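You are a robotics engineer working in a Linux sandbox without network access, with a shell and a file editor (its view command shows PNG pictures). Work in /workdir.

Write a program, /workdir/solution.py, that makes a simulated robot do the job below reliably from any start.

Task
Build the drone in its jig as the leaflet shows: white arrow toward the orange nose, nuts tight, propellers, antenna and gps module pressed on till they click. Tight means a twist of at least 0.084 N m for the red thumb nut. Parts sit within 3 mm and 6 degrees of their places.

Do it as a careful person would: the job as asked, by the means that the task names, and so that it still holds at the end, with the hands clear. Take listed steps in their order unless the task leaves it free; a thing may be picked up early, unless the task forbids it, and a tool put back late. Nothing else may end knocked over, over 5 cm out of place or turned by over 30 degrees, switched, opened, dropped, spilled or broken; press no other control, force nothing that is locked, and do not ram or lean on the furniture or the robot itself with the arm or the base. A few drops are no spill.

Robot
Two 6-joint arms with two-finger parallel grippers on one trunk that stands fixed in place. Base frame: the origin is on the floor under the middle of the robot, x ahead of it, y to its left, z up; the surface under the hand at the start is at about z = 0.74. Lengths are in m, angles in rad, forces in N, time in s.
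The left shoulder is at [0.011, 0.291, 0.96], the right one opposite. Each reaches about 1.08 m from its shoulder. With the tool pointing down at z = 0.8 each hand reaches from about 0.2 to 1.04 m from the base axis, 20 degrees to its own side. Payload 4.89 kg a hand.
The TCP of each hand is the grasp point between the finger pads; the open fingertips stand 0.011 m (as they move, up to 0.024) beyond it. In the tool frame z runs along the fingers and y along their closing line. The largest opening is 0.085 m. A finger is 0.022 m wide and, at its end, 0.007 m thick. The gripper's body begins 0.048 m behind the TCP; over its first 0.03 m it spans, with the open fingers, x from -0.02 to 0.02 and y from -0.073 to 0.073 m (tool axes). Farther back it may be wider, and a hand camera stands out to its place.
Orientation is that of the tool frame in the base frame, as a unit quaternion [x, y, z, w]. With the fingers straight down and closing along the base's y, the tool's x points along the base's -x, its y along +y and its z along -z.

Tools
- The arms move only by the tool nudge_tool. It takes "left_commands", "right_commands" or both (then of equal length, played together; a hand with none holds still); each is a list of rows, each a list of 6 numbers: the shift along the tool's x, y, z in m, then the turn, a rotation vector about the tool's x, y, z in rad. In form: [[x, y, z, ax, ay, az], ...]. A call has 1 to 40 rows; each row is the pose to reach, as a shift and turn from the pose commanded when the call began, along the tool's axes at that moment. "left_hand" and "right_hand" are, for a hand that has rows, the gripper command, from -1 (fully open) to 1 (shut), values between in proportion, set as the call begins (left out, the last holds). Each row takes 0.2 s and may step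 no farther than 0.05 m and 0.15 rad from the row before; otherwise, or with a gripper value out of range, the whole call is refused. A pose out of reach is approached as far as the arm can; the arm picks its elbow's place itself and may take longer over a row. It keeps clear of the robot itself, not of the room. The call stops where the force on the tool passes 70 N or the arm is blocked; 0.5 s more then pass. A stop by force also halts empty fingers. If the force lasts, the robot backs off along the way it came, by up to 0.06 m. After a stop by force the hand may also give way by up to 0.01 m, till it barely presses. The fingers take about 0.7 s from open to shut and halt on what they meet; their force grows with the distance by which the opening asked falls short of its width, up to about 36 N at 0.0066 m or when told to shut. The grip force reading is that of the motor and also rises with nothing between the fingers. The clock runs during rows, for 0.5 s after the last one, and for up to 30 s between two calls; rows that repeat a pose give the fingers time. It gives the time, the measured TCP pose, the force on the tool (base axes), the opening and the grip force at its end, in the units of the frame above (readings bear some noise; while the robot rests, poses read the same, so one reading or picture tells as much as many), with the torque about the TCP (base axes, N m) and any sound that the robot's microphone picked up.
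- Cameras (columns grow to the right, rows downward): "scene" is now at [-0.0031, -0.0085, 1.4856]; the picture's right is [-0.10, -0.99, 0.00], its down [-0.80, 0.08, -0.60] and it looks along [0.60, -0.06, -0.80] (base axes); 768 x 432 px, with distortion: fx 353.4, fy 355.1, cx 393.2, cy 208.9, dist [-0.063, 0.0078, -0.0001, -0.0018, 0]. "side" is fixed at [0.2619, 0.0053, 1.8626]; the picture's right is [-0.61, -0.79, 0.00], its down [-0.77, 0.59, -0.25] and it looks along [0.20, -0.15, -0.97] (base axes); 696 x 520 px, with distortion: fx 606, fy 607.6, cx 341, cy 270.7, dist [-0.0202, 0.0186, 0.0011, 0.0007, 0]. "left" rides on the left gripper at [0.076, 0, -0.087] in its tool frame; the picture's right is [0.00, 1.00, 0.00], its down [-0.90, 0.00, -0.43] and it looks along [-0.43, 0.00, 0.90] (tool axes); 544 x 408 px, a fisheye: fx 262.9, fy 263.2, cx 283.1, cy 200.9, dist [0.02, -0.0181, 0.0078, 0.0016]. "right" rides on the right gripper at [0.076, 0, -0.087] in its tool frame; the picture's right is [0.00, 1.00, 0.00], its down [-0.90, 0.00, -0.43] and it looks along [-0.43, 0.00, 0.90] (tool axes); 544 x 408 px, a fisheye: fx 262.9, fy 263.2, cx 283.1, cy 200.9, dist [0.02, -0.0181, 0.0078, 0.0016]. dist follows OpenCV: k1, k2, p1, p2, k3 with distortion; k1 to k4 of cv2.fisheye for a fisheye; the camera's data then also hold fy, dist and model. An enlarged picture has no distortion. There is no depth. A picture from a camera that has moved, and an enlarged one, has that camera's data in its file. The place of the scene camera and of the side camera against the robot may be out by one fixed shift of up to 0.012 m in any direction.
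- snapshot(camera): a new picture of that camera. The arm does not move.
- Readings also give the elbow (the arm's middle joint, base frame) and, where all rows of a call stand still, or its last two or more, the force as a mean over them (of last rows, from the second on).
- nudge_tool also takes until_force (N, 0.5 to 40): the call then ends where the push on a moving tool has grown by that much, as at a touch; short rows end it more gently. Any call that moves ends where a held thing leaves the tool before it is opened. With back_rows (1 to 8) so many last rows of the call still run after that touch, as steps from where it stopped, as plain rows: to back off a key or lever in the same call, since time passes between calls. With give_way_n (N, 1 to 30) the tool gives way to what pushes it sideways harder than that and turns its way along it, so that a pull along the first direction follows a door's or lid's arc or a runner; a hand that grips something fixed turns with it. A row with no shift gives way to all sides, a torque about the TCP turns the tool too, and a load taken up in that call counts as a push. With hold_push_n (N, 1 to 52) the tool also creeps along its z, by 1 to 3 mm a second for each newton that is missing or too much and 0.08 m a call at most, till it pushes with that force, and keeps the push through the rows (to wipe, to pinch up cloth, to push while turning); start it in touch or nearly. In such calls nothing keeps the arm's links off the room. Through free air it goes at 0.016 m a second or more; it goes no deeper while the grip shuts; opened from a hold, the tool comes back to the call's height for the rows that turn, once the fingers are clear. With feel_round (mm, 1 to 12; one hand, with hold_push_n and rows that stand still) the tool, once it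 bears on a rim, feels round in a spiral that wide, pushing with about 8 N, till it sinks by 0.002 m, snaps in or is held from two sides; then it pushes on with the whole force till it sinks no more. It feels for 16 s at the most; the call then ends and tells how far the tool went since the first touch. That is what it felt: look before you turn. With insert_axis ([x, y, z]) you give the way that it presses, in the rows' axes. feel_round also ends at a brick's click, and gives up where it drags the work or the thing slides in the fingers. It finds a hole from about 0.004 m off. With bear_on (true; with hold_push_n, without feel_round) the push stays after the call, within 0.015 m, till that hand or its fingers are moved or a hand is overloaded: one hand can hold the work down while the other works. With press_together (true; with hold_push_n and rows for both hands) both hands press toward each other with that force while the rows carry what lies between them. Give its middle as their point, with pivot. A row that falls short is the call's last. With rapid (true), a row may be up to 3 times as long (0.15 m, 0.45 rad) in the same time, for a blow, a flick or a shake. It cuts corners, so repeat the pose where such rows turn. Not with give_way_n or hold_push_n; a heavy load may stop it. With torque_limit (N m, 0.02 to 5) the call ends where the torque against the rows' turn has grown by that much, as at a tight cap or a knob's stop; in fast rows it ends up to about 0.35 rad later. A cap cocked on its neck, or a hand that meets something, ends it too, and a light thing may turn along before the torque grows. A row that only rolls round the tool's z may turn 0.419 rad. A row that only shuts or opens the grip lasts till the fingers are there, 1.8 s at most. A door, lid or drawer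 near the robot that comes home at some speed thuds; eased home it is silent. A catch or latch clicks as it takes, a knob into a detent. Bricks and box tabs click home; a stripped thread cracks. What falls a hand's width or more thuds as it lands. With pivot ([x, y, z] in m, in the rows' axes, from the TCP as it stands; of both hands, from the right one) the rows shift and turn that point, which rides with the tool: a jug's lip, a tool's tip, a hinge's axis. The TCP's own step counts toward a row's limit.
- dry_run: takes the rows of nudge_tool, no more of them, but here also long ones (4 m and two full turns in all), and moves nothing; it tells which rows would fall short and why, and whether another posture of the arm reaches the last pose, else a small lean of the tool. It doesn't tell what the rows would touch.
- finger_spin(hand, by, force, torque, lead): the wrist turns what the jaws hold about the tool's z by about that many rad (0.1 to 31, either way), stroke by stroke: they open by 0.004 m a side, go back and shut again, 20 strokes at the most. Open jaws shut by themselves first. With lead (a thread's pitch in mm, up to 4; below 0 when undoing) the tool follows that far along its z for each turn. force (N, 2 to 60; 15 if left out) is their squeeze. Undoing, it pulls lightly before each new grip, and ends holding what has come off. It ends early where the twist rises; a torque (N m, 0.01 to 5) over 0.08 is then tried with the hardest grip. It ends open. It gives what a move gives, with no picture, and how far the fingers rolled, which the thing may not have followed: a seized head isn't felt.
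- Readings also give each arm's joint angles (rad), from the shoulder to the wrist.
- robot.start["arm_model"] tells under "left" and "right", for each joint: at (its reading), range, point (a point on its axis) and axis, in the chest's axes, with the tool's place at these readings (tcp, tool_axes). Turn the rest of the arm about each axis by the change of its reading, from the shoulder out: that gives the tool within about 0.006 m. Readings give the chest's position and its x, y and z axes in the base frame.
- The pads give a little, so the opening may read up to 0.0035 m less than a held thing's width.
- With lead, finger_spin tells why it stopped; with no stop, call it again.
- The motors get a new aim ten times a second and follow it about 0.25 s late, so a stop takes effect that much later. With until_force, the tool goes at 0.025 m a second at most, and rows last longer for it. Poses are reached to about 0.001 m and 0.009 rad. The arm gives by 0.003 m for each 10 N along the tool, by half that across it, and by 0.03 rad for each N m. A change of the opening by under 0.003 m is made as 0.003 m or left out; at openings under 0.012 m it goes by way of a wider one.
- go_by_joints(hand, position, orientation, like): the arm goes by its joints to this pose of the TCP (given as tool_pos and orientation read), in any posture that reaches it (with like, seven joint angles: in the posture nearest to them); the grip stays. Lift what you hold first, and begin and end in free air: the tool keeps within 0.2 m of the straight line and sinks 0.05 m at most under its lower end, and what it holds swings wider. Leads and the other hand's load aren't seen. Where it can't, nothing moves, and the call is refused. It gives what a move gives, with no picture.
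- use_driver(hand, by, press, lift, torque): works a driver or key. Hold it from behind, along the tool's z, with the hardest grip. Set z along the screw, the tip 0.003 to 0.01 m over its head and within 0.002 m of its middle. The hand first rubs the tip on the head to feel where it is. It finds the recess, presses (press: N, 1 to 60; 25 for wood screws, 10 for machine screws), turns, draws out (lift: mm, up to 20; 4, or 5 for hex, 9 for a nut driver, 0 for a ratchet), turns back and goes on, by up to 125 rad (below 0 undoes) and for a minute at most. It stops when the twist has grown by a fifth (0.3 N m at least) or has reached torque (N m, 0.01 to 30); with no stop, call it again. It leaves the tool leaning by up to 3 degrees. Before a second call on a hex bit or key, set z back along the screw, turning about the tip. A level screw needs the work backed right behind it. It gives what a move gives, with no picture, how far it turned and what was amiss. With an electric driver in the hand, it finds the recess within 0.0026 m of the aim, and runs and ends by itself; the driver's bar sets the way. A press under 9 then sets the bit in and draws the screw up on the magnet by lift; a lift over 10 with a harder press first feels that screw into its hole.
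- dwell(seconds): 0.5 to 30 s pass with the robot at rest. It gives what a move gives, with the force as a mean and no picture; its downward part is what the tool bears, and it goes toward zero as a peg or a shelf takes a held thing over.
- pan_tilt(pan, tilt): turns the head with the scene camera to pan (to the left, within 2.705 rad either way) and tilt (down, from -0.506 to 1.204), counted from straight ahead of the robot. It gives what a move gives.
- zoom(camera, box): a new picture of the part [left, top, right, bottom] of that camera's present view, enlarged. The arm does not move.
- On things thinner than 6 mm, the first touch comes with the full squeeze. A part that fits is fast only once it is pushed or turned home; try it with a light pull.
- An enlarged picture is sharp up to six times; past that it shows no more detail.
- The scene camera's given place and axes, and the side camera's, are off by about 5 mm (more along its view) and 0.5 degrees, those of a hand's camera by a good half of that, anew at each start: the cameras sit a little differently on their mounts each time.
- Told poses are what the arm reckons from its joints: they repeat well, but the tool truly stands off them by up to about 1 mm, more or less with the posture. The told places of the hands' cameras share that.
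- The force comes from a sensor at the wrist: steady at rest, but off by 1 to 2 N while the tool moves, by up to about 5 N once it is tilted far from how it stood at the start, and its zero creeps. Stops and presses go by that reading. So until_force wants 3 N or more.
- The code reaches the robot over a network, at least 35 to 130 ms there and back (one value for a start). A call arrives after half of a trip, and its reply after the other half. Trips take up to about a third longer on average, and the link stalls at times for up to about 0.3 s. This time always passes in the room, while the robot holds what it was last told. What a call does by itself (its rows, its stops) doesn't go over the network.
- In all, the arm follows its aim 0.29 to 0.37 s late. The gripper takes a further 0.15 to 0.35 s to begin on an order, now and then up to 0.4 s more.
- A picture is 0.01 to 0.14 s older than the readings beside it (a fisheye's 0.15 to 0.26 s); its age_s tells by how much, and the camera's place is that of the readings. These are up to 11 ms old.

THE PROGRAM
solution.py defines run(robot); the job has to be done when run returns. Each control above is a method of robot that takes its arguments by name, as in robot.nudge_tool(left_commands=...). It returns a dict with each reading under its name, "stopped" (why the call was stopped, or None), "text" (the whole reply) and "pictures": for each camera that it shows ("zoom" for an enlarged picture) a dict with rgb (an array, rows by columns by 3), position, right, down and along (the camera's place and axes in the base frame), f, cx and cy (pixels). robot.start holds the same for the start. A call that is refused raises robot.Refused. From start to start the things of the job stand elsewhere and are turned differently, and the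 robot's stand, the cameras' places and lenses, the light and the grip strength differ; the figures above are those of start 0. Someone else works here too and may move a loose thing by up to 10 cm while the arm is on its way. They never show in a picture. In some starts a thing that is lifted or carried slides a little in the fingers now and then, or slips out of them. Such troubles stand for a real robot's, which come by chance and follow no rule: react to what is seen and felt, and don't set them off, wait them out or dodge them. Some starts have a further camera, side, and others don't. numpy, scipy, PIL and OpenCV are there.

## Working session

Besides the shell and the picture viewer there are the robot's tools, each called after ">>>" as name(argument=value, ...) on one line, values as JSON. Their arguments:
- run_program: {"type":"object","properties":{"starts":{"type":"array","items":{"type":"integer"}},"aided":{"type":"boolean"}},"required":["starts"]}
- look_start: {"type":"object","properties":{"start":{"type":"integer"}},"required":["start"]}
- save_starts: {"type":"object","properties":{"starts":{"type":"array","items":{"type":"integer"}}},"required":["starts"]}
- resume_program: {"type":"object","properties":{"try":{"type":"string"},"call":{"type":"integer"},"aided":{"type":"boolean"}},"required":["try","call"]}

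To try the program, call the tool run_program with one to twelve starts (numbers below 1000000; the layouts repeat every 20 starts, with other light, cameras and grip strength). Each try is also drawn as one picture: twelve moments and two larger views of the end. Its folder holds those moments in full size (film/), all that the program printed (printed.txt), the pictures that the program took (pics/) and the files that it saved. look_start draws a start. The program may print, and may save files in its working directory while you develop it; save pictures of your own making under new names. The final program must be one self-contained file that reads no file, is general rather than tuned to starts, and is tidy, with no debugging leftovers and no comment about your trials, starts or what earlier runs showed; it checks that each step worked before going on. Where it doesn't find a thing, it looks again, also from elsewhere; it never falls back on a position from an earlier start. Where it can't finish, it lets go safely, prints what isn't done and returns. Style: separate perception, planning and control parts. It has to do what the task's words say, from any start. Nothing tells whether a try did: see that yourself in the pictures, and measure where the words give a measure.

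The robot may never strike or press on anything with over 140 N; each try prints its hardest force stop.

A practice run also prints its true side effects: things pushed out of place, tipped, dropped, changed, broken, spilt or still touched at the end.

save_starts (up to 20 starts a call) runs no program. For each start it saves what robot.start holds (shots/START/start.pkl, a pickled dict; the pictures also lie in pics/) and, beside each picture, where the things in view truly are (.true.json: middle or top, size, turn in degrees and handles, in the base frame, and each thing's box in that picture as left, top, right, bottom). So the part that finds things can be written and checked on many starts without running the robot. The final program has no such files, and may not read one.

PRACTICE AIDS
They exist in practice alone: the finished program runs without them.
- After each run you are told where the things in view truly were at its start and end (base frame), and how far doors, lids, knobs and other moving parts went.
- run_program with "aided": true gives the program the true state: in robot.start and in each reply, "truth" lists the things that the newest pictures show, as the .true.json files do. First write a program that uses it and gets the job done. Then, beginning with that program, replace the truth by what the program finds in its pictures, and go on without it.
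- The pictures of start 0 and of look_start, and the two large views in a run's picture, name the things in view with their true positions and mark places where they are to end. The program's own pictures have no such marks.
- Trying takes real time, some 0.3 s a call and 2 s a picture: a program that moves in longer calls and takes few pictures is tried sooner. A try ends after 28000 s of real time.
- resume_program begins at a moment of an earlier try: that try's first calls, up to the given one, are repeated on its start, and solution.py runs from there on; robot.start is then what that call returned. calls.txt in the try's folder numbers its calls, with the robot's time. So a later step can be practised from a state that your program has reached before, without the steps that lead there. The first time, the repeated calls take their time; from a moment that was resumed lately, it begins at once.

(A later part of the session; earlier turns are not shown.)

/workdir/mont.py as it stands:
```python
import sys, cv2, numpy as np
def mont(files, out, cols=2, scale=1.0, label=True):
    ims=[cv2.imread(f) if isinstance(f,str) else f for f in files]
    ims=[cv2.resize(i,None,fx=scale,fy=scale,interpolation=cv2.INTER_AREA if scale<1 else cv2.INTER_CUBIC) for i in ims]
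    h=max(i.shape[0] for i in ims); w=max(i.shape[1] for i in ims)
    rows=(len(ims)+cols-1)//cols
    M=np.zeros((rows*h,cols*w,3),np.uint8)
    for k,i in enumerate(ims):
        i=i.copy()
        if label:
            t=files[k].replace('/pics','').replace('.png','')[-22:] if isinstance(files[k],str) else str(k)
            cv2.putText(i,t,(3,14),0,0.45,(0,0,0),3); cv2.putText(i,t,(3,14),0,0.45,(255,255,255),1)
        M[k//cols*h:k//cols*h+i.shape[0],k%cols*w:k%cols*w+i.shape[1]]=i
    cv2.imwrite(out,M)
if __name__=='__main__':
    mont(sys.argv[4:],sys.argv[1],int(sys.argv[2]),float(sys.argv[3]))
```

```bash
cd /workdir && cat src/d_planning.py | head -330
```

```text
# ======================================================================================
# Planning
# ======================================================================================

FINGER_GAP = 3.0        # between each pad and a part before the fingers shut
MOST_ROLL = 2.85        # of the wrist, either way
MOST_LEAN = 1.15        # of the hand against the vertical
CRAMPED = 6.0           # the crowding at which the gripper may touch something
DETOUR = 12.0           # the cost of putting a part aside to take it anew


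class ArmModel:
    """The links of one arm, to tell how a tool pose stretches it and rolls its wrist."""

    def __init__(self, start, name):
        model = start["arm_model"][name]
        chest = shift(*1000 * np.array(start["chest position"]))
        chest[:3, :3] = np.array(start["chest axes"]).T
        points = apply(chest, 1000 * np.array([*model["point"], model["tcp"]]))
        axes = np.array(model["axis"]) @ chest[:3, :3].T
        self.shoulder = points[0]
        self.length = np.linalg.norm(np.cross(np.diff(points[[1, 3, 4]], axis=0), axes[1]), axis=1).sum()
        self.sideways = (points[5] - points[0]) @ axes[1]
        self.wrist = abs((points[7] - points[4]) @ axes[5])
        self.hand = abs((points[7] - points[5]) @ axes[6])

    def bend(self, tool):
        """At a tool pose: the length that the arm has to spare, its wrist's roll and the wrist's height."""
        zx, zy, zz = tool[:3, 2]
        x, y, z = tool[:3, 3] - self.hand * tool[:3, 2] - self.shoulder
        swing = np.arctan2(y, x) - np.arcsin(self.sideways / max(np.hypot(x, y), abs(self.sideways)))
        c, s = np.cos(swing), np.sin(swing)
        outward = np.array([-zz * c, -zz * s, zx * c + zy * s])
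        outward /= np.linalg.norm(outward)
        wrist = np.array([x + self.sideways * s, y - self.sideways * c, z]) - self.wrist * outward
        roll = np.arctan2(outward @ tool[:3, 1], -outward @ tool[:3, 0])
        return self.length - np.linalg.norm(wrist), roll, wrist[2] + self.shoulder[2]

    def strain(self, tool):
        """A cost for working at a tool pose and a little above it; infinite if the arm can't."""
        spare, roll, height = self.bend(tool)
        if spare < 16 or abs(roll) > MOST_ROLL or height < MAT_Z + 125 or lean(tool) > MOST_LEAN:
            return np.inf
        return 60 / spare + 0.4 * abs(roll) + 4 * lean(tool) ** 2

    def within_reach(self, tool, pivot):
        """A tool pose, swung about pivot toward the shoulder as far as it takes to reach it."""
        axis = np.cross(pivot - self.shoulder, (0, 0, 1)) / apart(pivot, self.shoulder)
        for angle in np.arange(0, 0.75, 0.05):
            swung = shift(*pivot) @ pose(turn=angle * axis) @ shift(*-pivot) @ tool
            if self.bend(swung)[0] > 16:
                break
        return swung

    def drawn_in(self, tool):
        """A tool pose, shifted toward the shoulder as far as it takes to reach it."""
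        inward = (self.shoulder - tool[:3, 3]) * (1, 1, 0) / apart(self.shoulder, tool)
        return shift(*inward * 1.2 * max(0, 14 - self.bend(tool)[0])) @ tool

    def turn_between(self, start, end):
        """The turn about the vertical from start to end that keeps the wrist within its range."""
        needed = self.bend(start)[1] - self.bend(end)[1]
        return needed + wrap(heading(end) - heading(start) - needed)


def viewpoint(point, side, offset=(35, 0, 110)):
    """The tool pose, fingers down, in whose axes point lies at offset."""
    return tool_down(point, side) @ shift(*-np.array(offset, float))


def between(start, end, share, turn):
    """A pose on the way from start to end that turns by turn about the vertical."""
    rest = Rotation.from_matrix((spin(turn) @ start)[:3, :3].T @ end[:3, :3]).as_rotvec()
    result = spin(share * turn) @ start @ pose(turn=share * rest)
    result[:3, 3] = start[:3, 3] + share * (end[:3, 3] - start[:3, 3])
    return result


def face_points(corners, spacing=4.0):
    """Points around a face and, more sparsely, on it."""
    middle = corners.mean(axis=0)
    rim = np.vstack([np.linspace(a, b, int(np.linalg.norm(b - a) / spacing) + 1, endpoint=False)
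                     for a, b in zip(corners, np.roll(corners, -1, axis=0))])
    return np.vstack([rim, middle, (rim[::2] + middle) / 2] if np.ptp(rim, axis=0).max() > 30 else [rim, middle])


@lru_cache(maxsize=None)
def gripper_points(opening):
    camera = Solid(rectangle(22, 95, -22, 22), -110, -72, None)
    wrist = [Solid(circle(0, 0, radius), -290, front, None) for radius, front in ((38, -85), (42, -118), (42, -150))]
    solids = [*gripper_solids(opening), camera, *wrist]
    return np.vstack([face_points(at_height(solid.outline, solid.top)) for solid in solids])


@lru_cache(maxsize=None)
def part_points(shape):
    return np.vstack([face_points(face) for solid in shape.solids for face in np.split(solid.corners, 2)])


def fouls(item, tool, width):
    """Whether the gripper, at a tool pose, meets the item anywhere but between its pads."""
    points = apply(inverse(tool) @ item.pose, part_points(item.shape))
    return any(((points > solid.corners.min(axis=0)) & (points < solid.corners.max(axis=0))).all(axis=1).any()
               for opening in (width + 2, width + 2 * FINGER_GAP) for solid in gripper_solids(opening))


def crowding(bench, heights, tool, opening):
    """A cost for how deep the gripper reaches into the height map; its body counts more than its fingers."""
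    points = gripper_points(round(opening))
    depth = np.clip(1.0 - bench.clearance(heights, apply(tool, points)), 0, 8) * np.where(points[:, 2] < -40, 4, 1)
    return depth.max() + 0.2 * depth.sum()


def effort(bench, hand, tool):
    """A cost for working at a tool pose: the arm's strain, and how far its wrist may swing toward the other arm."""
    across = hand.side * (bench.mat[:, 1].mean() - tool[1, 3]) + 300 * np.sin(lean(tool))
    return hand.arm.strain(tool) + max(0, across - 200) / 4


def route(bench, heights, arm, start, end, points):
    """Poses from start to end, or to above it, that keep these points of the tool clear of the height map."""
    turn = arm.turn_between(start, end)
    count = int(max(apart(start, end) / 15, abs(turn) / 0.15, angle_between(start, end) / 0.1)) + 2
    poses = [start, *(arm.drawn_in(between(start, end, share, turn)) for share in np.linspace(0, 1, count)[1:-1]), end]
    widened = cv2.dilate(heights, np.ones((9, 9)))
    needed = np.array([p[2, 3] + max(0, 7 - bench.clearance(widened, apply(p, points)).min()) for p in poses])
    level = np.minimum(np.maximum.accumulate(needed), np.maximum.accumulate(needed[::-1])[::-1])
    level = np.maximum(level, np.maximum(np.r_[level[1:], level[-1]], np.r_[level[0], level[:-1]]))
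    return [shift(z=z - p[2, 3]) @ p for p, z in zip(poses, level)]


@lru_cache(maxsize=None)
def seat_turns(shape):
    """The turns about its axis with which a part fits its seat."""
    count = 12 if shape.symmetry in (0, 3) else shape.symmetry
    return [spin(2 * np.pi * k / count) for k in range(count)]


def seat_of(place):
    return place.carrier.item.pose @ place.seat


@dataclass
class Plan:
    hand: "Hand"
    item: Item
    grip: Grip
    lift: float
    cost: float
    place: Place = None         # None if the item is only to be put aside
    turn: np.ndarray = None     # of the part about its axis, in its seat

    @property
    def grasp(self):
        """The tool's pose when it takes the item."""
        return shift(z=self.lift) @ self.item.pose @ self.grip.tool

    @property
    def held(self):
        """The part's pose in the tool's axes."""
        return inverse(self.grasp) @ self.item.pose

    @property
    def tips(self):
        return self.grasp @ shift(z=tip_length(self.grip.width))

    @property
    def headroom(self):
        """From how high the open fingers come at the item."""
        top = apply(self.item.pose, self.item.shape.corners)[:, 2].max()
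        return min(top - self.tips[2, 3] + 11 * np.sin(lean(self.grasp)) + 14, 55)

    @property
    def seat(self):
        return seat_of(self.place) @ self.turn


def sits(shape, where, seat):
    """Whether a part is down in its seat; beside its bolts, shaft or socket it would be much farther off."""
    error = untwist(inverse(seat) @ (where if shape.symmetry in (1, 4) else turned_like(where, seat)))
    return (np.abs(error) < (4, 4, 2.5, 0.08, 0.08, 0.08)).all()


def on_its_way_in(item, place):
    """The seat, turned like the item, if the item is on its bolts, shaft or socket already."""
    if place is None:
        return None
    offset = inverse(seat_of(place)) @ item.pose
    period = 2 * np.pi / item.shape.symmetry if item.shape.symmetry in (1, 4) else 1e-9
    twisted = wrap(heading(offset), period)
    if apart(offset, (0, 0)) > 4 or not -4 < offset[2, 3] < place.depth - 2 or tilt(offset) > 0.2 or abs(twisted) > 0.12:
        return None
    return seat_of(place) @ spin(heading(offset) - twisted)


def failures(bench, tips):
    """How often grips have failed with the fingertips about there; one from the same direction counts twice."""
    return sum(1 + (angle_between(tips, other) < 0.2) for other in bench.failed_grips
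               if apart(tips, other) < 7 and abs(tips[:3, 1] @ other[:3, 1]) > 0.9)


def hemmed_in(bench, item):
    """Whether several grips in a row have failed on a loose item that lies low beside something."""
    middle, radius = apply(item.pose, item.shape.middle), item.shape.radius
    return middle[2] < MAT_Z + 25 and sum(apart(tips, middle) < radius + 8 for tips in bench.failed_grips) >= 3


def ways_to_take(bench, heights, hands, item):
    """Plans, as yet without a place, for the grips that a hand reaches; the best first."""
    plans, least = [], np.inf
    for grip in sorted(item.shape.grips, key=lambda grip: grip.cost):
        lowest_tool = item.pose @ grip.tool
        if grip.cost > least and not grip.mounts or lean(lowest_tool) > MOST_LEAN or abs(lowest_tool[2, 1]) > 0.7:
            continue
        for lift in np.linspace(0, grip.lift, 3):
            tool = shift(z=lift) @ lowest_tool
            efforts = [effort(bench, hand, tool) + apart(hand.pose, tool) / 250 for hand in hands]
            cost = (grip.cost + lift + crowding(bench, heights, tool, grip.width + 2 * FINGER_GAP)
                    + 7 * failures(bench, tool @ shift(z=tip_length(grip.width))))
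            if grip.mounts or cost + min(efforts) < least and not fouls(item, tool, grip.width):
                least = min(least, cost + min(efforts))
                plans += [Plan(hand, item, grip, lift, cost + more) for hand, more in zip(hands, efforts)]
    return sorted((plan for plan in plans if plan.cost < np.inf), key=lambda plan: plan.cost)


def plan_move(bench, hands, item, place):
    """The best way to bring an item to a place, or else aside; None if no hand reaches it."""
    heights = bench.heights([item])
    takes = ways_to_take(bench, heights, hands, item)
    if not takes:
        return None
    best = replace(takes[0], cost=takes[0].cost + DETOUR * (1 + 3 * item.moves + 4 * (item.shape is ANTENNA)))
    for take in takes if place else []:
        if take.cost < best.cost and take.grip.mounts:
            tool = inverse(take.held)
            for turn in seat_turns(item.shape):
                put = seat_of(place) @ turn @ tool
                cost = take.cost + effort(bench, take.hand, put)
                for opening in (take.grip.width, take.grip.width + 8):
                    cost += crowding(bench, heights, put, opening) / 2 if cost < best.cost else 0
                if cost < best.cost:
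                    best = replace(take, cost=cost, place=place, turn=turn)
    return best


def choose(bench, hands, items, places):
    """The best plan for any of the items: for one that is half in already, else for the nearest free place."""
    plans = []
    for item in items:
        begun = [place for place in places if on_its_way_in(item, place) is not None]
        crowds = {place: len(set(in_the_way(bench, place)) - {item}) for place in begun or places}
        place = min(crowds, key=lambda place: (crowds[place], apart(seat_of(place), item.pose)), default=None)
        if plan := plan_move(bench, hands, item, place):
            plans.append(replace(plan, cost=plan.cost + 20 * crowds.get(place, 0) - 1000 * len(begun)))
    return min(plans, key=lambda plan: plan.cost, default=None)


def in_the_way(bench, place, margin=14):
    """The loose items that lie under or close to the part of a place."""
    seat = seat_of(place)
    outline, items = apply(seat, part_points(place.shape))[:, :2], []
    for item in bench.loose():
        points = apply(item.pose, part_points(item.shape))
        points = points[points[:, 2] > seat[2, 3] - margin, :2]
        stands = item.shape is ANTENNA and tilt(item.pose) < 0.3
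        if not stands and apart(item.pose, seat) < 200 and cdist(outline, points).min(initial=margin) < margin:
            items.append(item)
    return items


def way_off(jig, shape, place):
    """The poses through which a part is lifted; one that hangs on a bolt is levelled about it and drawn off."""
    normal, poses, height = place[:3, 2], [place], 24
    for tip in apply(jig, np.array(BOLT_TIPS)):
        if tilt(place) < 0.8 and hidden(tip[None] - (0, 0, 45), tip, place, shape.solids)[0]:
            hole = tip + (0, 0, normal @ (apply(place, (0, 0, 2)) - tip) / normal[2])
            turn = np.cross(normal, (0, 0, 1)) / np.sinc(tilt(place) / np.pi)
            poses = [shift(*hole) @ pose(turn=share * turn) @ shift(*-hole) @ place for share in np.linspace(0, 1, 9)]
            rise = (apply(place, shape.corners) - apply(poses[-1], shape.corners))[:, 2].max()
            poses = [shift(z=z) @ turned_pose for z, turned_pose in zip(np.linspace(0, rise, 9), poses)]
            height = max(MAT_Z + BOLT_TOP + 4 - poses[-1][2, 3], 10)
            break
    return poses[1:] + [shift(z=z) @ poses[-1] for z in np.linspace(0, height, int(height / 5) + 2)[1:]]


def look_back(setbacks):
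    """How far back from the mat's middle to survey it; after setbacks, from other places."""
    return (0, 0, 70, -60)[setbacks % 4]


def resting_pose(shape, held, opening):
    """A held part on level ground at the origin, as close to its way of resting as the hand can set it down."""
    points = apply(inverse(held), gripper_points(round(opening)))
    tips = gripper_points(round(opening))[:, 2] > -10
    rests = [pitch(shape.leans[len(shape.leans) // 2])]
    if shape is ANTENNA:        # it can't stand on its plug
        rests = [pitch(np.pi / 2) @ spin(angle) for angle in ALL_ROUND]
    rest = max(rests, key=lambda turn: apply(turn, points[~tips])[:, 2].min()) @ shift(*-shape.middle)
    tool = rest @ inverse(held)
    axis = np.cross(tool[:3, 2], (0, 0, -1))
    for angle in np.arange(0, lean(tool) + 0.1, 0.1):
        place = pose(turn=angle * axis / (np.linalg.norm(axis) + 1e-9)) @ rest
        place = shift(z=-lowest(shape, place)) @ place
        if lean(place @ inverse(held)) < MOST_LEAN - 0.1 and (apply(place, points)[:, 2] > np.where(tips, -7, 3)).all():
            break
    return place


def free_spot(bench, hands, hand, jig):
    """A pose on the mat, clear of the drone and handy for these hands, for what one of them holds."""
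    item, heights = hand.item, bench.heights([hand.item])
    cells, resting = bench.cells[::6, ::6].reshape(-1, 2), resting_pose(item.shape, hand.held, hand.opening + 8)
    radius = item.shape.radius + 20 * (tilt(resting) > 0.3)
    bare = (heights == MAT_Z) & (bench.inland > 15)
    room = bench.CELL * cv2.distanceTransform(bare.astype(np.uint8), cv2.DIST_L2, 3)[::6, ::6].ravel() - radius
    costs = (cdist(cells, [other.arm.shoulder[:2] for other in hands]).max(axis=1)
             + 0.5 * np.linalg.norm(cells - item.key[:2], axis=1) + 20 * np.maximum(22 - room, 0)
             + 20 * np.maximum(135 + radius - np.linalg.norm(cells - jig[:2, 3], axis=1), 0))
    options = []
    for k, angle in itertools.product(np.argsort(costs), ALL_ROUND[::2]):
        spot = shift(*cells[k], MAT_Z) @ spin(angle) @ resting
        tool = spot @ inverse(hand.held)
        if (cost := effort(bench, hand, tool)) < 25:
            options.append((cost + costs[k] / 20 + crowding(bench, heights, shift(z=8) @ tool, hand.opening + 8), spot))
        if len(options) == 500:
            break
    return min(options, key=lambda option: option[0], default=(0, item.pose))[1]
```

```bash
cd /workdir && ls runs/002_start0/pics runs/003_start0/pics | head -80
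```

```text
runs/002_start0/pics:
000_left.json
000_left.png
000_right.json
000_right.png
000_scene.json
000_scene.png
000_side.json
000_side.png
001_zoom.json
001_zoom.png
002_zoom.json
002_zoom.png
003_zoom.json
003_zoom.png
004_zoom.json
004_zoom.png
005_zoom.json
005_zoom.png
006_zoom.json
006_zoom.png
007_zoom.json
007_zoom.png
008_zoom.json
008_zoom.png
009_zoom.json
009_zoom.png
010_zoom.json
010_zoom.png
011_zoom.json
011_zoom.png
012_zoom.json
012_zoom.png
013_zoom.json
013_zoom.png
014_zoom.json
014_zoom.png

runs/003_start0/pics:
000_left.json
000_left.png
000_right.json
000_right.png
000_scene.json
000_scene.png
000_side.json
000_side.png
002_zoom.json
002_zoom.png
003_zoom.json
003_zoom.png
004_zoom.json
004_zoom.png
005_zoom.json
005_zoom.png
006_zoom.json
006_zoom.png
007_zoom.json
007_zoom.png
009_right.json
009_right.png
010_zoom.json
010_zoom.png
011_zoom.json
011_zoom.png
012_zoom.json
012_zoom.png
013_zoom.json
013_zoom.png
```

```bash
cd /workdir && python3 mont.py /tmp/l.png 4 0.5 runs/003_start0/pics/002_zoom.png runs/003_start0/pics/003_zoom.png runs/003_start0/pics/004_zoom.png runs/003_start0/pics/005_zoom.png runs/003_start0/pics/006_zoom.png runs/003_start0/pics/007_zoom.png runs/003_start0/pics/010_zoom.png runs/003_start0/pics/011_zoom.png runs/003_start0/pics/012_zoom.png runs/003_start0/pics/013_zoom.png; grep -n "def leaflet" -A40 src/b_kit.py | head -70
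```

```text
410:def leaflet(base):
411-    """The leaflet's steps after the first; the places of one step may be filled in any order."""
412-    def on_bolts(shape, z, x=0.0, y=0.0, angle=0.0, top=BOLT_TOP):
413-        return Place(shape, base, shift(x, y, z) @ spin(angle), top - z)
414-
415-    arms = [on_bolts(ARM, 13, sx * BOLT, sy * BOLT, np.arctan2(sy, sx)) for sx, sy in CORNERS]
416-    tail, top = on_bolts(TAIL, 20.5, -BOLT, angle=np.pi), on_bolts(TOP, 44.5)
417-    return [arms,
418-            [on_bolts(CLAMP, 18)],
419-            [on_bolts(SPEED, 20.5, top=PIN_TOP)],
420-            [on_bolts(FLIGHT, 29.5, top=PIN_TOP)],
421-            [on_bolts(POD, 20.5, BOLT), tail],
422-            [top],
423-            [replace(on_bolts(NUT, 47, sx * BOLT, sy * BOLT), fastening="screw", proud=6.4) for sx, sy in CORNERS],
424-            [Place(GPS, top, shift(z=2.5), 4.5, "click", 2.3)],
425-            [Place(ANTENNA, tail, shift(SOCKET_X, 0, 7.5), 14.4, "click", 4.8)],
426-            [Place(shape, arm, shift(MOTOR_X, 0, 20.8), 8.2, "click", 4.1)
427-             for shape, arm in zip([PINK, YELLOW, PINK, YELLOW], arms)]]
```

View /tmp/l.png

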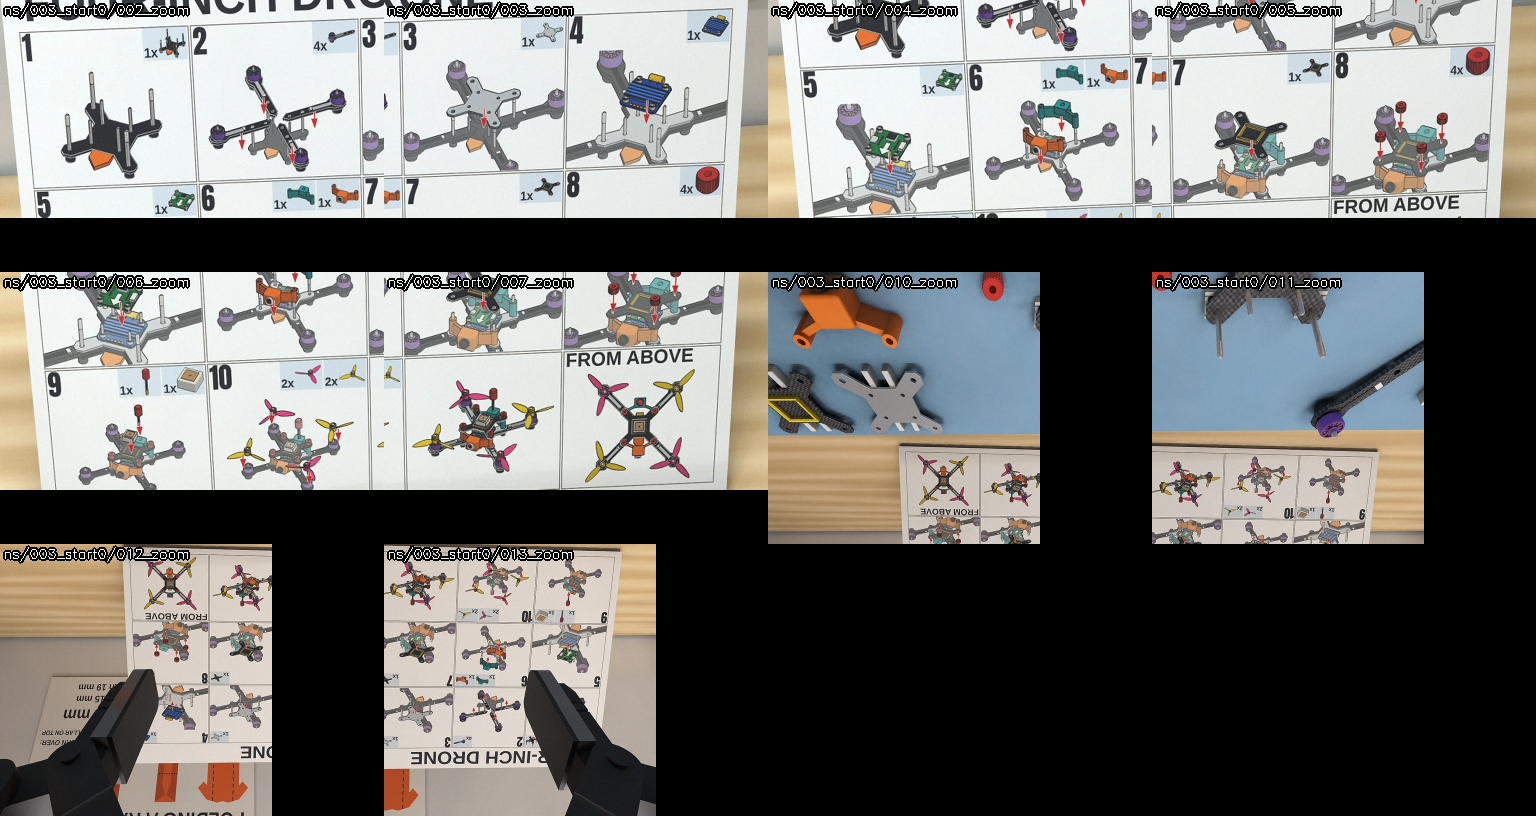

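```bash
cd /workdir && for n in 1049 1064 1100 1425 2113 2116; do sed -n "$((n-2)),$((n+1))p" solution.py; echo ---; done; ls shots | head -30; ls shots/1 shots/1/pics
```

```text
        place, rods = inverse(carrier.pose) @ item.pose, item.shape.rods
        shape.edge(apply(place, item.shape.points), item.shape.tangents @ place[:3, :3].T)
        shape.rods = np.vstack([shape.rods, np.c_[apply(place, rods[:, :3]), rods[:, 3:6] @ place[:3, :3].T, rods[:, 6]]])
    return shape
---
def locate_carrier(views, carrier, mounted, others):
    """The pose of the part that is to carry another one; the base plate is known by all that is mounted on it."""
    shape = joined(carrier, [item for item in mounted if item is not carrier]) if carrier.shape is FRAME else carrier.shape
    still = fit_edges(views, shape, carrier.pose, (0.4, 0.2, 0.002, 0.004), 0.8, others)
---
    """Whether a patch of the part's telling colour, seen at point, belongs to none of the known items."""
    pixel = view.project(point)[0]
    return all(apart(view.on_level(pixel, item.key[2]), item.key) > 0.8 * max(shape.key_radius, item.shape.key_radius) + 2
               for item in known if shape.key_colour in (solid.colour for solid in item.shape.solids))
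---
    period = 2 * np.pi / item.shape.symmetry if item.shape.symmetry in (1, 4) else 1e-9
    twisted = wrap(heading(offset), period)
    if apart(offset, (0, 0)) > 4 or not -4 < offset[2, 3] < place.depth - 2 or tilt(offset) > 0.2 or abs(twisted) > 0.12:
        return None
---
        """Mount one part of a step; if need be, first put it aside, or what lies where it is to go."""
        for _ in range(PATIENCE):
            items = [self.in_work] if self.in_work else max((self.bench.loose(place.shape) for place in places), key=len)
            shape = (items or places)[0].shape
---
            shape = (items or places)[0].shape
            plan = self.plan(shape, items, [place for place in places if place.shape is shape])
            blockers = [item for item in in_the_way(self.bench, plan.place) if item is not plan.item] if plan.place else []
            plan = self.take(self.plan(blockers[0].shape, blockers[:1], []) if blockers else plan)
---
0
1
10
11
12
13
14
15
16
17
18
19
2
3
4
5
6
7
8
9
shots/1:
pics
start.pkl

shots/1/pics:
000_left.json
000_left.png
000_left.true.json
000_right.json
000_right.png
000_right.true.json
000_scene.json
000_scene.png
000_scene.true.json
000_side.json
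000_side.png
000_side.true.json
```

```bash
cd /workdir && cat src/c_perception.py | head -420
```

```text
# ======================================================================================
# Perception
# ======================================================================================

LEAST_LIKENESS, GOOD_LIKENESS = 0.25, 0.6
SWAY = (0.25, 0.001)    # how far a camera's place and direction may be off from one picture to the next
MAT_TINT = np.array([0.69, 0.86, 1.0], np.float32)
HUES = {        # middle and half width of the hue in degrees, least and greatest saturation
    "red": (0, 13, 0.30, 2), "orange": (24, 11, 0.50, 2), "tan": (29, 14, 0.22, 0.62),
    "yellow": (55, 14, 0.45, 2), "green": (132, 30, 0.16, 2), "teal": (177, 14, 0.30, 2),
    "azure": (226, 18, 0.47, 2), "slate": (234, 15, 0.15, 2), "purple": (274, 26, 0.18, 2),
    "pink": (331, 15, 0.25, 2), "brass": (42, 14, 0.50, 2), "sky": (208, 18, 0.24, 2),
    "mat": (205, 16, 0.15, 0.47), "wood": (36, 14, 0.14, 0.62),
}


def ramp(value, middle, width):
    return np.clip((value - middle) / width + 0.5, 0, 1)


class View:
    """One picture with its camera, and the gripper that stands in front of it."""

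    def __init__(self, picture, mount, tool, opening, bias=(0, 0, 0)):
        self.rgb = np.asarray(picture["rgb"])
        self.size = np.array(self.rgb.shape[1::-1])
        self.focal = np.array([picture["f"], picture.get("fy", picture["f"])])
        self.centre = np.array([picture["cx"], picture["cy"]])
        self.fisheye = picture["dist"] if picture.get("model") == "fisheye" else None
        self.told = shift(*1000 * np.asarray(picture["position"]) + bias)
        axes = np.array([picture["right"], picture["down"], picture["along"]]).T
        self.told[:3, :3] = Rotation.from_matrix(axes).as_matrix()
        self.mount = mount
        self.tool, self.gripper = tool, gripper_solids(opening)
        self.cache = {}

    @property
    def pose(self):
        return self.told @ self.mount

    @property
    def eye(self):
        return self.pose[:3, 3]

    def lens(self, local):
        """Pixels of points in the camera's axes."""
        if self.fisheye is None:
            return local[:, :2] / np.maximum(local[:, 2:], 1) * self.focal + self.centre
        off_axis = np.maximum(np.hypot(local[:, 0], local[:, 1]), 1e-9)
        angle = np.arctan2(off_axis, local[:, 2])
        angle = angle * np.polyval(np.r_[self.fisheye[::-1], 1], np.minimum(angle, 1.3) ** 2)
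        return local[:, :2] * (angle / off_axis)[:, None] * self.focal + self.centre

    def project(self, points):
        return self.lens(apply(inverse(self.pose), np.atleast_2d(points)))

    def ray(self, pixel):
        return self.pose[:3, :3] @ np.r_[(pixel - self.centre) / self.focal, 1]

    def on_level(self, pixel, z):
        ray = self.ray(pixel)
        return self.eye + ray * (z - self.eye[2]) / ray[2]

    def depth(self, point):
        return apply(inverse(self.pose), point)[2]

    def covers(self, pixels, margin=2):
        return ((pixels >= margin) & (pixels <= self.size - 1 - margin)).all(axis=1)

    def cached(self, key, make):
        if key not in self.cache:
            self.cache[key] = make()
        return self.cache[key]

    def lab(self):
        return self.cached("lab", lambda: cv2.GaussianBlur(
            cv2.cvtColor(self.rgb.astype(np.float32) / 255, cv2.COLOR_RGB2Lab), (0, 0), 0.9))

    def gain(self):
        """Channel gains that give the mat its true tint and a brightness of one."""
        sample = self.rgb[::6, ::6].astype(np.float32) / 255
        hue, saturation, value = cv2.split(cv2.cvtColor(sample, cv2.COLOR_RGB2HSV))
        mat = (hue > 190) & (hue < 222) & (saturation > 0.18) & (saturation < 0.5) & (value > 0.3)
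        if mat.mean() < 0.04:
            return np.full(3, 1.3, np.float32)
        return MAT_TINT / np.median(sample[mat], axis=0)

    def hsv(self, step):
        small = cv2.resize(self.rgb[:self.size[1] // step * step, :self.size[0] // step * step],
                           tuple(self.size // step), interpolation=cv2.INTER_AREA)
        balanced = small.astype(np.float32) / 255 * self.cached("gain", self.gain)
        return cv2.split(cv2.cvtColor(balanced, cv2.COLOR_RGB2HSV))

    def blind(self, step):
        """Where the gripper hides the scene, in the picture reduced by step."""
        mask = np.zeros(tuple(self.size // step)[::-1], np.uint8)
        for solid in self.gripper:
            fill_hull(mask, (self.project(apply(self.tool, solid.corners)) + 0.5) / step - 0.5, 1)
        return mask > 0

    def colour(self, name, step=1):
        """How much each pixel of the picture, reduced by step, has this colour (0 to 1)."""
        hue, saturation, value = self.cached(("hsv", step), lambda: self.hsv(step))

        def band(tone):
            middle, width, least, most = HUES[tone]
            return ((1 - ramp(np.abs(wrap(hue - middle, 360)), width, 6)) * ramp(value, 0.16, 0.1)
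                    * ramp(saturation, least, 0.12) * (1 - ramp(saturation, most, 0.12)))

        def make():
            plain = 1 - ramp(saturation, 0.17, 0.10)
            if name == "grey":
                share = np.maximum(plain * (1 - ramp(value, 0.95, 0.2)), 1 - ramp(value, 0.30, 0.15))
            elif name == "silver":
                share = plain * ramp(value, 0.52, 0.2)
            elif name == "white":
                share = (1 - ramp(saturation, 0.22, 0.14)) * ramp(value, 0.72, 0.3)
            elif name == "blue":    # anything that is deeper, redder or brighter than the blue mat
                share = np.max([band("azure"), band("slate"), band("sky") * ramp(value, 1.18, 0.12)], axis=0)
            else:
                share = band(name)
            return (share * ~self.cached(("blind", step), lambda: self.blind(step))).astype(np.float32)
        return self.cached((name, step), make)


def fill_hull(image, pixels, value):
    hull = cv2.convexHull(np.round(np.clip(pixels, -4000, 4000) * 8).astype(np.int32))
    cv2.fillConvexPoly(image, hull, value, cv2.LINE_8, 3)


def hidden(points, eye, place, solids):
    """Which points these solids, standing at place, hide from eye."""
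    back = inverse(place)
    points, eye = apply(back, points), apply(back, eye)
    way = eye - points
    rise = np.where(np.abs(way[:, 2]) < 1e-6, 1e-6, way[:, 2])
    covered = np.zeros(len(points), bool)
    for solid in (solid for solid in solids if np.max(solid.top - solid.bottom) > 0.3):
        middle = solid.outline.mean(axis=0)
        spokes = solid.outline - middle
        lengths = np.linalg.norm(spokes, axis=1, keepdims=True)
        a, b = (solid.bottom + 0.1 - points[:, 2]) / rise, (solid.top - 0.1 - points[:, 2]) / rise
        enter, leave = np.maximum(np.minimum(a, b), 0.002), np.minimum(np.maximum(a, b), 1)
        starts, ends = (points[:, :2] + way[:, :2] * t[:, None] for t in (enter, leave))
        near = np.linalg.norm((starts + ends) / 2 - middle, axis=1) < (
            lengths.max() + np.linalg.norm(ends - starts, axis=1) / 2)
        test = np.flatnonzero((leave > enter) & near & ~covered)
        if len(test):
            covered[test] = crosses(middle + spokes * (1 - 0.25 / lengths), starts[test], ends[test])
    return covered


# Rough poses: slide a drawing of the part over the picture's colours.

def slide(view, shape, place, slack):
    """The best likeness of the part within slack of place, at the same height, and that pose."""
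    middle = apply(place, shape.key_point)
    depth = view.depth(middle)
    step = max(1, int(round(view.focal[0] / depth / (1.2 if shape.key_radius > 9 else 2.0))))
    scale = view.focal[0] / depth / step
    to_camera = inverse(view.pose) @ place
    outlines = [(view.lens(apply(to_camera, solid.corners)) + 0.5) / step - 0.5 for solid in shape.solids]
    rim, margin = max(2, int(3 * scale)), int(np.ceil(slack * scale))
    corner = np.floor(np.vstack(outlines).min(axis=0)).astype(int) - rim
    size = np.ceil(np.vstack(outlines).max(axis=0)).astype(int) + rim + 1 - corner
    if depth < 40 or size.max() > 600:
        return 0.0, place
    colours = list(dict.fromkeys(solid.colour for solid in shape.solids))
    drawing = np.zeros(size[::-1], np.uint8)
    layers = list(zip(shape.solids, outlines))
    for solid, outline in layers if inverse(to_camera)[2, 3] > 0 else layers[::-1]:
        fill_hull(drawing, outline - corner, 1 + colours.index(solid.colour))
    unknown = drawing == 1 + (colours + [None]).index(None)
    window = np.array([[1, 0, corner[0] - margin], [0, 1, corner[1] - margin]], float)
    likeness, total = 0.0, 1e-9
    for index, colour in enumerate(colours):
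        own = drawing == index + 1
        if colour is None or not own.any():
            continue
        around = (cv2.dilate(own.astype(np.uint8), np.ones((2 * rim + 1,) * 2)) > 0) & ~own & ~unknown
        weight = np.sqrt(own.sum()) * (1.5 if colour == shape.key_colour else 1)
        template = own / own.sum() - 0.8 * around / max(around.sum(), 1)
        patch = cv2.warpAffine(view.colour(colour, step), window, tuple(size + 2 * margin),
                               flags=cv2.INTER_NEAREST | cv2.WARP_INVERSE_MAP)
        likeness = likeness + weight * cv2.matchTemplate(patch, template.astype(np.float32), cv2.TM_CCORR)
        total += weight
    if np.ndim(likeness) == 0:
        return 0.0, place
    _, best, _, where = cv2.minMaxLoc(likeness)
    pixel = view.project(middle)[0] + (np.array(where) - margin) * step
    return best / total, shift(*(view.on_level(pixel, middle[2]) - middle)) @ place


def turned_about(place, point, turn):
    """The pose turned by a rotation vector (base axes) about a point of the part."""
    pivot = apply(place, point)
    return shift(*pivot) @ pose(turn=turn) @ shift(*-pivot) @ place


def meeting_point(views, points):
    """Where the lines of sight through these points, one for each view, come closest, and by how far they miss it."""
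    rays = [point - view.eye for point, view in zip(points, views)]
    across = [np.eye(3) * 1.001 - np.outer(ray, ray) / (ray @ ray) for ray in rays]
    meeting = np.linalg.solve(sum(across), sum(a @ point for a, point in zip(across, points)))
    return meeting, max(np.linalg.norm(a @ (meeting - point)) for a, point in zip(across, points))


def match(views, shape, place, slack):
    """The likeness of a part within slack of place, and its pose; with two views, at the height where both see it."""
    likenesses, places = zip(*(slide(view, shape, place, slack) for view in views))
    point, miss = meeting_point(views, [apply(other, shape.key_point) for other in places])
    return np.mean(likenesses) - 0.03 * miss, shift(*point - apply(place, shape.key_point)) @ place


def polish(views, shape, likeness, place, free=False):
    """Climb to the best likeness by turning the part; if free, also by tipping it."""
    for angle in (0.1, 0.05, 0.025):
        turns = [place[:3, 2] * angle] if shape.symmetry else []
        turns += [place[:3, axis] * angle * 2 for axis in (0, 1) if free]
        for turn, sign in itertools.product(turns, (1, -1)):
            for _ in range(3):
                tried = match(views, shape, turned_about(place, shape.key_point, sign * turn), 3)
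                if tried[0] <= likeness + 0.002:
                    break
                likeness, place = tried
    return likeness, place


def key_patches(view, shape):
    """Middles of the patches that have the part's telling colour and size, the clearest first."""
    z = MAT_Z + shape.rest + shape.key_point[2]
    scale = view.focal[0] / view.depth(view.on_level(view.size / 2, z))
    step = max(1, int(shape.key_radius * scale / 5))
    share, radius = view.colour(shape.key_colour, step), shape.key_radius * scale / step
    peak = cv2.GaussianBlur(share, (0, 0), 0.7 * radius) - cv2.GaussianBlur(share, (0, 0), 1.8 * radius)
    tops = (peak == cv2.dilate(peak, np.ones((int(radius) * 2 + 1,) * 2))) & (peak > 0.05)
    rows, columns = np.nonzero(tops)
    return [view.on_level((np.array([c, r]) + 0.5) * step - 0.5, z)
            for r, c in sorted(zip(rows, columns), key=lambda rc: -peak[rc])]


@lru_cache(maxsize=None)
def attitudes(shape, most):
    """The ways in which a part may lie, upright or tilted by up to most, with its telling patch at the origin."""
    own = ALL_ROUND[:24 // shape.symmetry] if shape.symmetry else [0.0]
    if most:
        tilted = [pitch(angle) @ spin(turn) for angle in np.arange(1, 9) * np.pi / 8 if angle <= most
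                  for turn in own[::1 if len(own) < 12 else 2]]
        turns = [spin(side) @ turn for turn in tilted if np.ptp(apply(turn, shape.corners)[:, 2]) < 90
                 for side in (ALL_ROUND if tilt(turn) < 3 else ALL_ROUND[:2])]
    else:
        turns = [spin(angle) @ pitch(shape.leans[len(shape.leans) // 2]) for angle in own]
    return [turn @ shift(*-np.array(shape.key_point)) for turn in turns]


def lowest(shape, place):
    return apply(place, shape.corners)[:, 2].min()


def recognise(views, shape, places, most, keep):
    """The likeliest poses near these places, as pairs of likeness and pose; most bounds the tilt."""
    best = []
    for likeness, place in sorted((match(views, shape, place, 0.7 * shape.key_radius) for place in places),
                                  key=lambda tried: -tried[0]):
        if len(best) < keep and all(differ(shape, place, other) > 0.45 for _, other in best):
            best.append((likeness, place))
    best = [polish(views, shape, *tried, free=most > 0) for tried in best]
    eyes = [apply(inverse(place), views[-1].eye) for _, place in best]
    return [tried for tried, eye in zip(best, eyes) if not most or np.arccos(eye[2] / np.linalg.norm(eye)) < most + 0.4]


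def differ(shape, place, other):
    """The angle between two poses of a part, as far as its symmetry lets it show."""
    if not shape.symmetry:
        return angle_between(turned_like(place, other), other)
    return min(angle_between(place @ spin(2 * np.pi * k / shape.symmetry), other) for k in range(shape.symmetry))


# Exact poses: draw the part's edges onto the edges in the pictures.

@dataclass
class Fit:
    pose: np.ndarray
    support: float      # share of the visible edge points that lie on an edge of the picture
    points: int = 0     # how many are visible
    mount: np.ndarray = None


def edge_offsets(view, pixels, normals, scales, reach):
    """For each point, the offsets (mm) and strengths of the clearest edges across it."""
    span = int(2.5 * reach * np.median(scales)) + 3
    offsets = np.arange(-span, span + 0.1, 0.5)
    along = turned(normals, np.pi / 2)[:, None]
    line = (pixels[:, None] + offsets[:, None] * normals[:, None]).astype(np.float32)
    profile = sum(cv2.remap(view.lab(), (line + side * along).astype(np.float32), None, cv2.INTER_LINEAR,
                            borderMode=cv2.BORDER_REPLICATE) for side in (-1.5, 0, 1.5)) / 3
    slope = np.linalg.norm(profile[:, 2:] - profile[:, :-2], axis=2)
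    before, here, after = slope[:, :-2], slope[:, 1:-1], slope[:, 2:]
    strength = np.where((here >= before) & (here > after) & (here > 0.8), here, 0)
    exact = offsets[2:-2] + 0.25 * (before - after) / np.minimum(before - 2 * here + after, -1e-6)
    best = np.argsort(-strength, axis=1)[:, :5]
    return (np.take_along_axis(exact, best, 1) / scales[:, None],
            np.minimum(np.take_along_axis(strength, best, 1), 8) ** 2)


def edge_terms(view, shape, place, shown, reach):
    """Edges found near the part's, and how a change of its pose or the camera's mount moves these."""
    to_camera = inverse(view.pose) @ place
    points, tangents = (a[shown] for a in shape.edges(inverse(to_camera)[:3, 3]))
    local = apply(to_camera, points)
    pixels = view.lens(local)
    along = view.lens(apply(to_camera, points + 0.1 * tangents)) - pixels
    normals = turned(along / np.maximum(np.linalg.norm(along, axis=1, keepdims=True), 1e-9), np.pi / 2)
    offsets, strengths = edge_offsets(view, pixels, normals, view.focal[0] / local[:, 2], reach)
    pull = np.c_[normals, -(normals * local[:, :2]).sum(axis=1) / local[:, 2]]
    own = pull @ to_camera[:3, :3]
    return offsets, strengths, np.c_[own, np.cross(points - shape.middle, own), -pull, -np.cross(local, pull)]


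def visible_edges(view, shape, place, others):
    points, tangents = shape.edges(apply(inverse(place), view.eye))
    points = apply(place, points)
    sight = points - view.eye
    end_on = np.abs((tangents @ place[:3, :3].T * sight).sum(axis=1)) > 0.97 * np.linalg.norm(sight, axis=1)
    shown = view.covers(view.project(points)) & ~end_on
    for where, solids in [(place, shape.solids), (view.tool, view.gripper), *others]:
        shown[shown] = ~hidden(points[shown], view.eye, where, solids)
    return shown


def edge_pixels(view, shape, place, others=()):
    points = shape.edges(apply(inverse(place), view.eye))[0]
    return view.project(apply(place, points[visible_edges(view, shape, place, others)]))


def fit_edges(views, shape, guess, spread, reach=1.2, others=(), mount_spread=(0, 0)):
    """The pose near guess, as the last view has it, at which the part's edges lie on those of the pictures.

    spread tells how far off guess may be (sideways, upward, in tilt, in heading); others are the
    poses and solids of things that may hide it.  The views may sway a little against each other;
    with mount_spread, the mount of their camera is corrected as well.
    """
    last, views = views[-1], [copy(view) for view in views]
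    sways = [SWAY if len(views) > 1 else (0, 0)] * len(views)
    doubt = np.r_[np.array(spread)[[0, 0, 1, 2, 2, 3]], np.repeat([mount_spread, *sways], 3)] + 1e-7
    firmness, moved, place = np.diag(doubt ** -2.0), np.zeros(len(doubt)), guess
    stages = [r for r in (3.0, 2.0, 1.2, 0.8, 0.5, 0.35, 0.22, 0.15) if r <= reach]
    for stage, width in enumerate(stages):
        if stage in (0, len(stages) - 3):
            shown = [visible_edges(view, shape, place, others) for view in views]
        terms = [(*found, np.c_[slopes, np.kron(own, slopes[:, 6:])])
                 for view, some, own in zip(views, shown, np.eye(len(views))) if some.any()
                 for *found, slopes in [edge_terms(view, shape, place, some, width)]]
        if not terms:
            return Fit(guess, 0.0)
        offsets, strengths, slopes = (np.vstack(column) for column in zip(*terms))
        change = np.zeros(len(doubt))
        for _ in range(6):
            belief = strengths * np.exp(-0.5 * ((offsets - (slopes @ change)[:, None]) / width) ** 2)
            belief /= belief.sum(axis=1, keepdims=True) + 3
            noise = max(0.3, width) ** 2
            change = np.linalg.solve((slopes.T * belief.sum(axis=1)) @ slopes / noise + firmness,
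                                     slopes.T @ (belief * offsets).sum(axis=1) / noise - firmness @ moved)
        moved += change
        place = place @ shift(*shape.middle) @ twist(change[:6]) @ shift(*-shape.middle)
        for view, sway in zip(views, change[12:].reshape(-1, 6)):
            view.mount = view.mount @ twist(change[6:12] + sway)
    mount = last.mount @ twist(moved[6:12])
    pixel = np.mean([view.depth(apply(place, shape.middle)) / view.focal[0] for view in views])
    on_edge = (np.abs(offsets - (slopes @ change)[:, None]) < max(0.22, 0.9 * pixel)) & (strengths > 1.5)
    support = on_edge.any(axis=1).sum() / max(len(offsets), 45)
    return Fit(last.told @ mount @ inverse(views[-1].pose) @ place, support, len(offsets), mount)


def best_fit(fits):
    return max(fits, key=lambda fit: fit.support, default=Fit(np.eye(4), 0.0))


def locate(views, shape, guess, slack, others=()):
    """The exact pose of a loose part within slack of guess: lying as usual if that fits, else like guess."""
    likeness, rough = polish(views, shape, *match(views, shape, guess, slack))
    if likeness < LEAST_LIKENESS:
        return Fit(guess, 0.0)
    pivot = np.array(shape.key_point)
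    level = shift(*apply(rough, pivot)) @ spin(heading(rough))
    usual = best_fit(fit_edges(views, shape, level @ pitch(angle) @ shift(*-pivot),
                               (2, 3, 0.01 if shape.stubby else 0.1, 0.05), 2.0, others)
                     for angle in shape.leans if tilt(guess) < 1)
    if usual.support > 0.78:
        return usual
    tipped = best_fit(fit_edges(views, shape, start, (2, 3, 0.1, 0.05), 2.0, others) for start in (guess, rough))
    return tipped if tipped.support > usual.support + 0.06 else usual


def search(views, bench, item, slack):
    """The exact pose of an item in two views: within slack of where it was, or farther off and lying in any way."""
    shape, points, sightings = item.shape, [], []
    known, others = [other for other in bench.items if other is not item], bench.covers(item, item.pose)
    for pair in itertools.product(*(new_patches(view, shape, known)[:6] for view in views)):
        point, miss = meeting_point(views, pair)
        if miss < 0.4 * shape.key_radius and TABLE_Z - 5 < point[2] < MAT_Z + 100:
            points.append(point)
    for point in sorted(points, key=lambda point: apart(point, item.key))[:3]:
        for most in (0, bench.most_tilt(shape)):
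            places = [shift(*point) @ attitude for attitude in attitudes(shape, most)]
            places = [place for place in places if bench.sunk(shape, place) < 3 + 0.7 * shape.key_radius]
            sightings += recognise(views, shape, places, most, 6)
    sightings.sort(key=lambda sighting: 0.03 * tilt(sighting[1]) - sighting[0])
    fits = [locate(views, shape, place, 6, others) for _, place in sightings[:8]]
    fits.append(locate(views, shape, item.pose, slack, others))
    count = max(fit.points for fit in fits) + 1

    def merit(fit):
        return (1.5 * (fit.support - 0.4) * fit.points / count + match(views, shape, fit.pose, 1)[0]
                - 0.03 * tilt(fit.pose) - 0.05 * max(0, bench.sunk(shape, fit.pose) - 2.5))

    return max((fit for fit in fits if bench.sunk(shape, fit.pose) < 15), key=merit, default=Fit(item.pose, 0.0))
```

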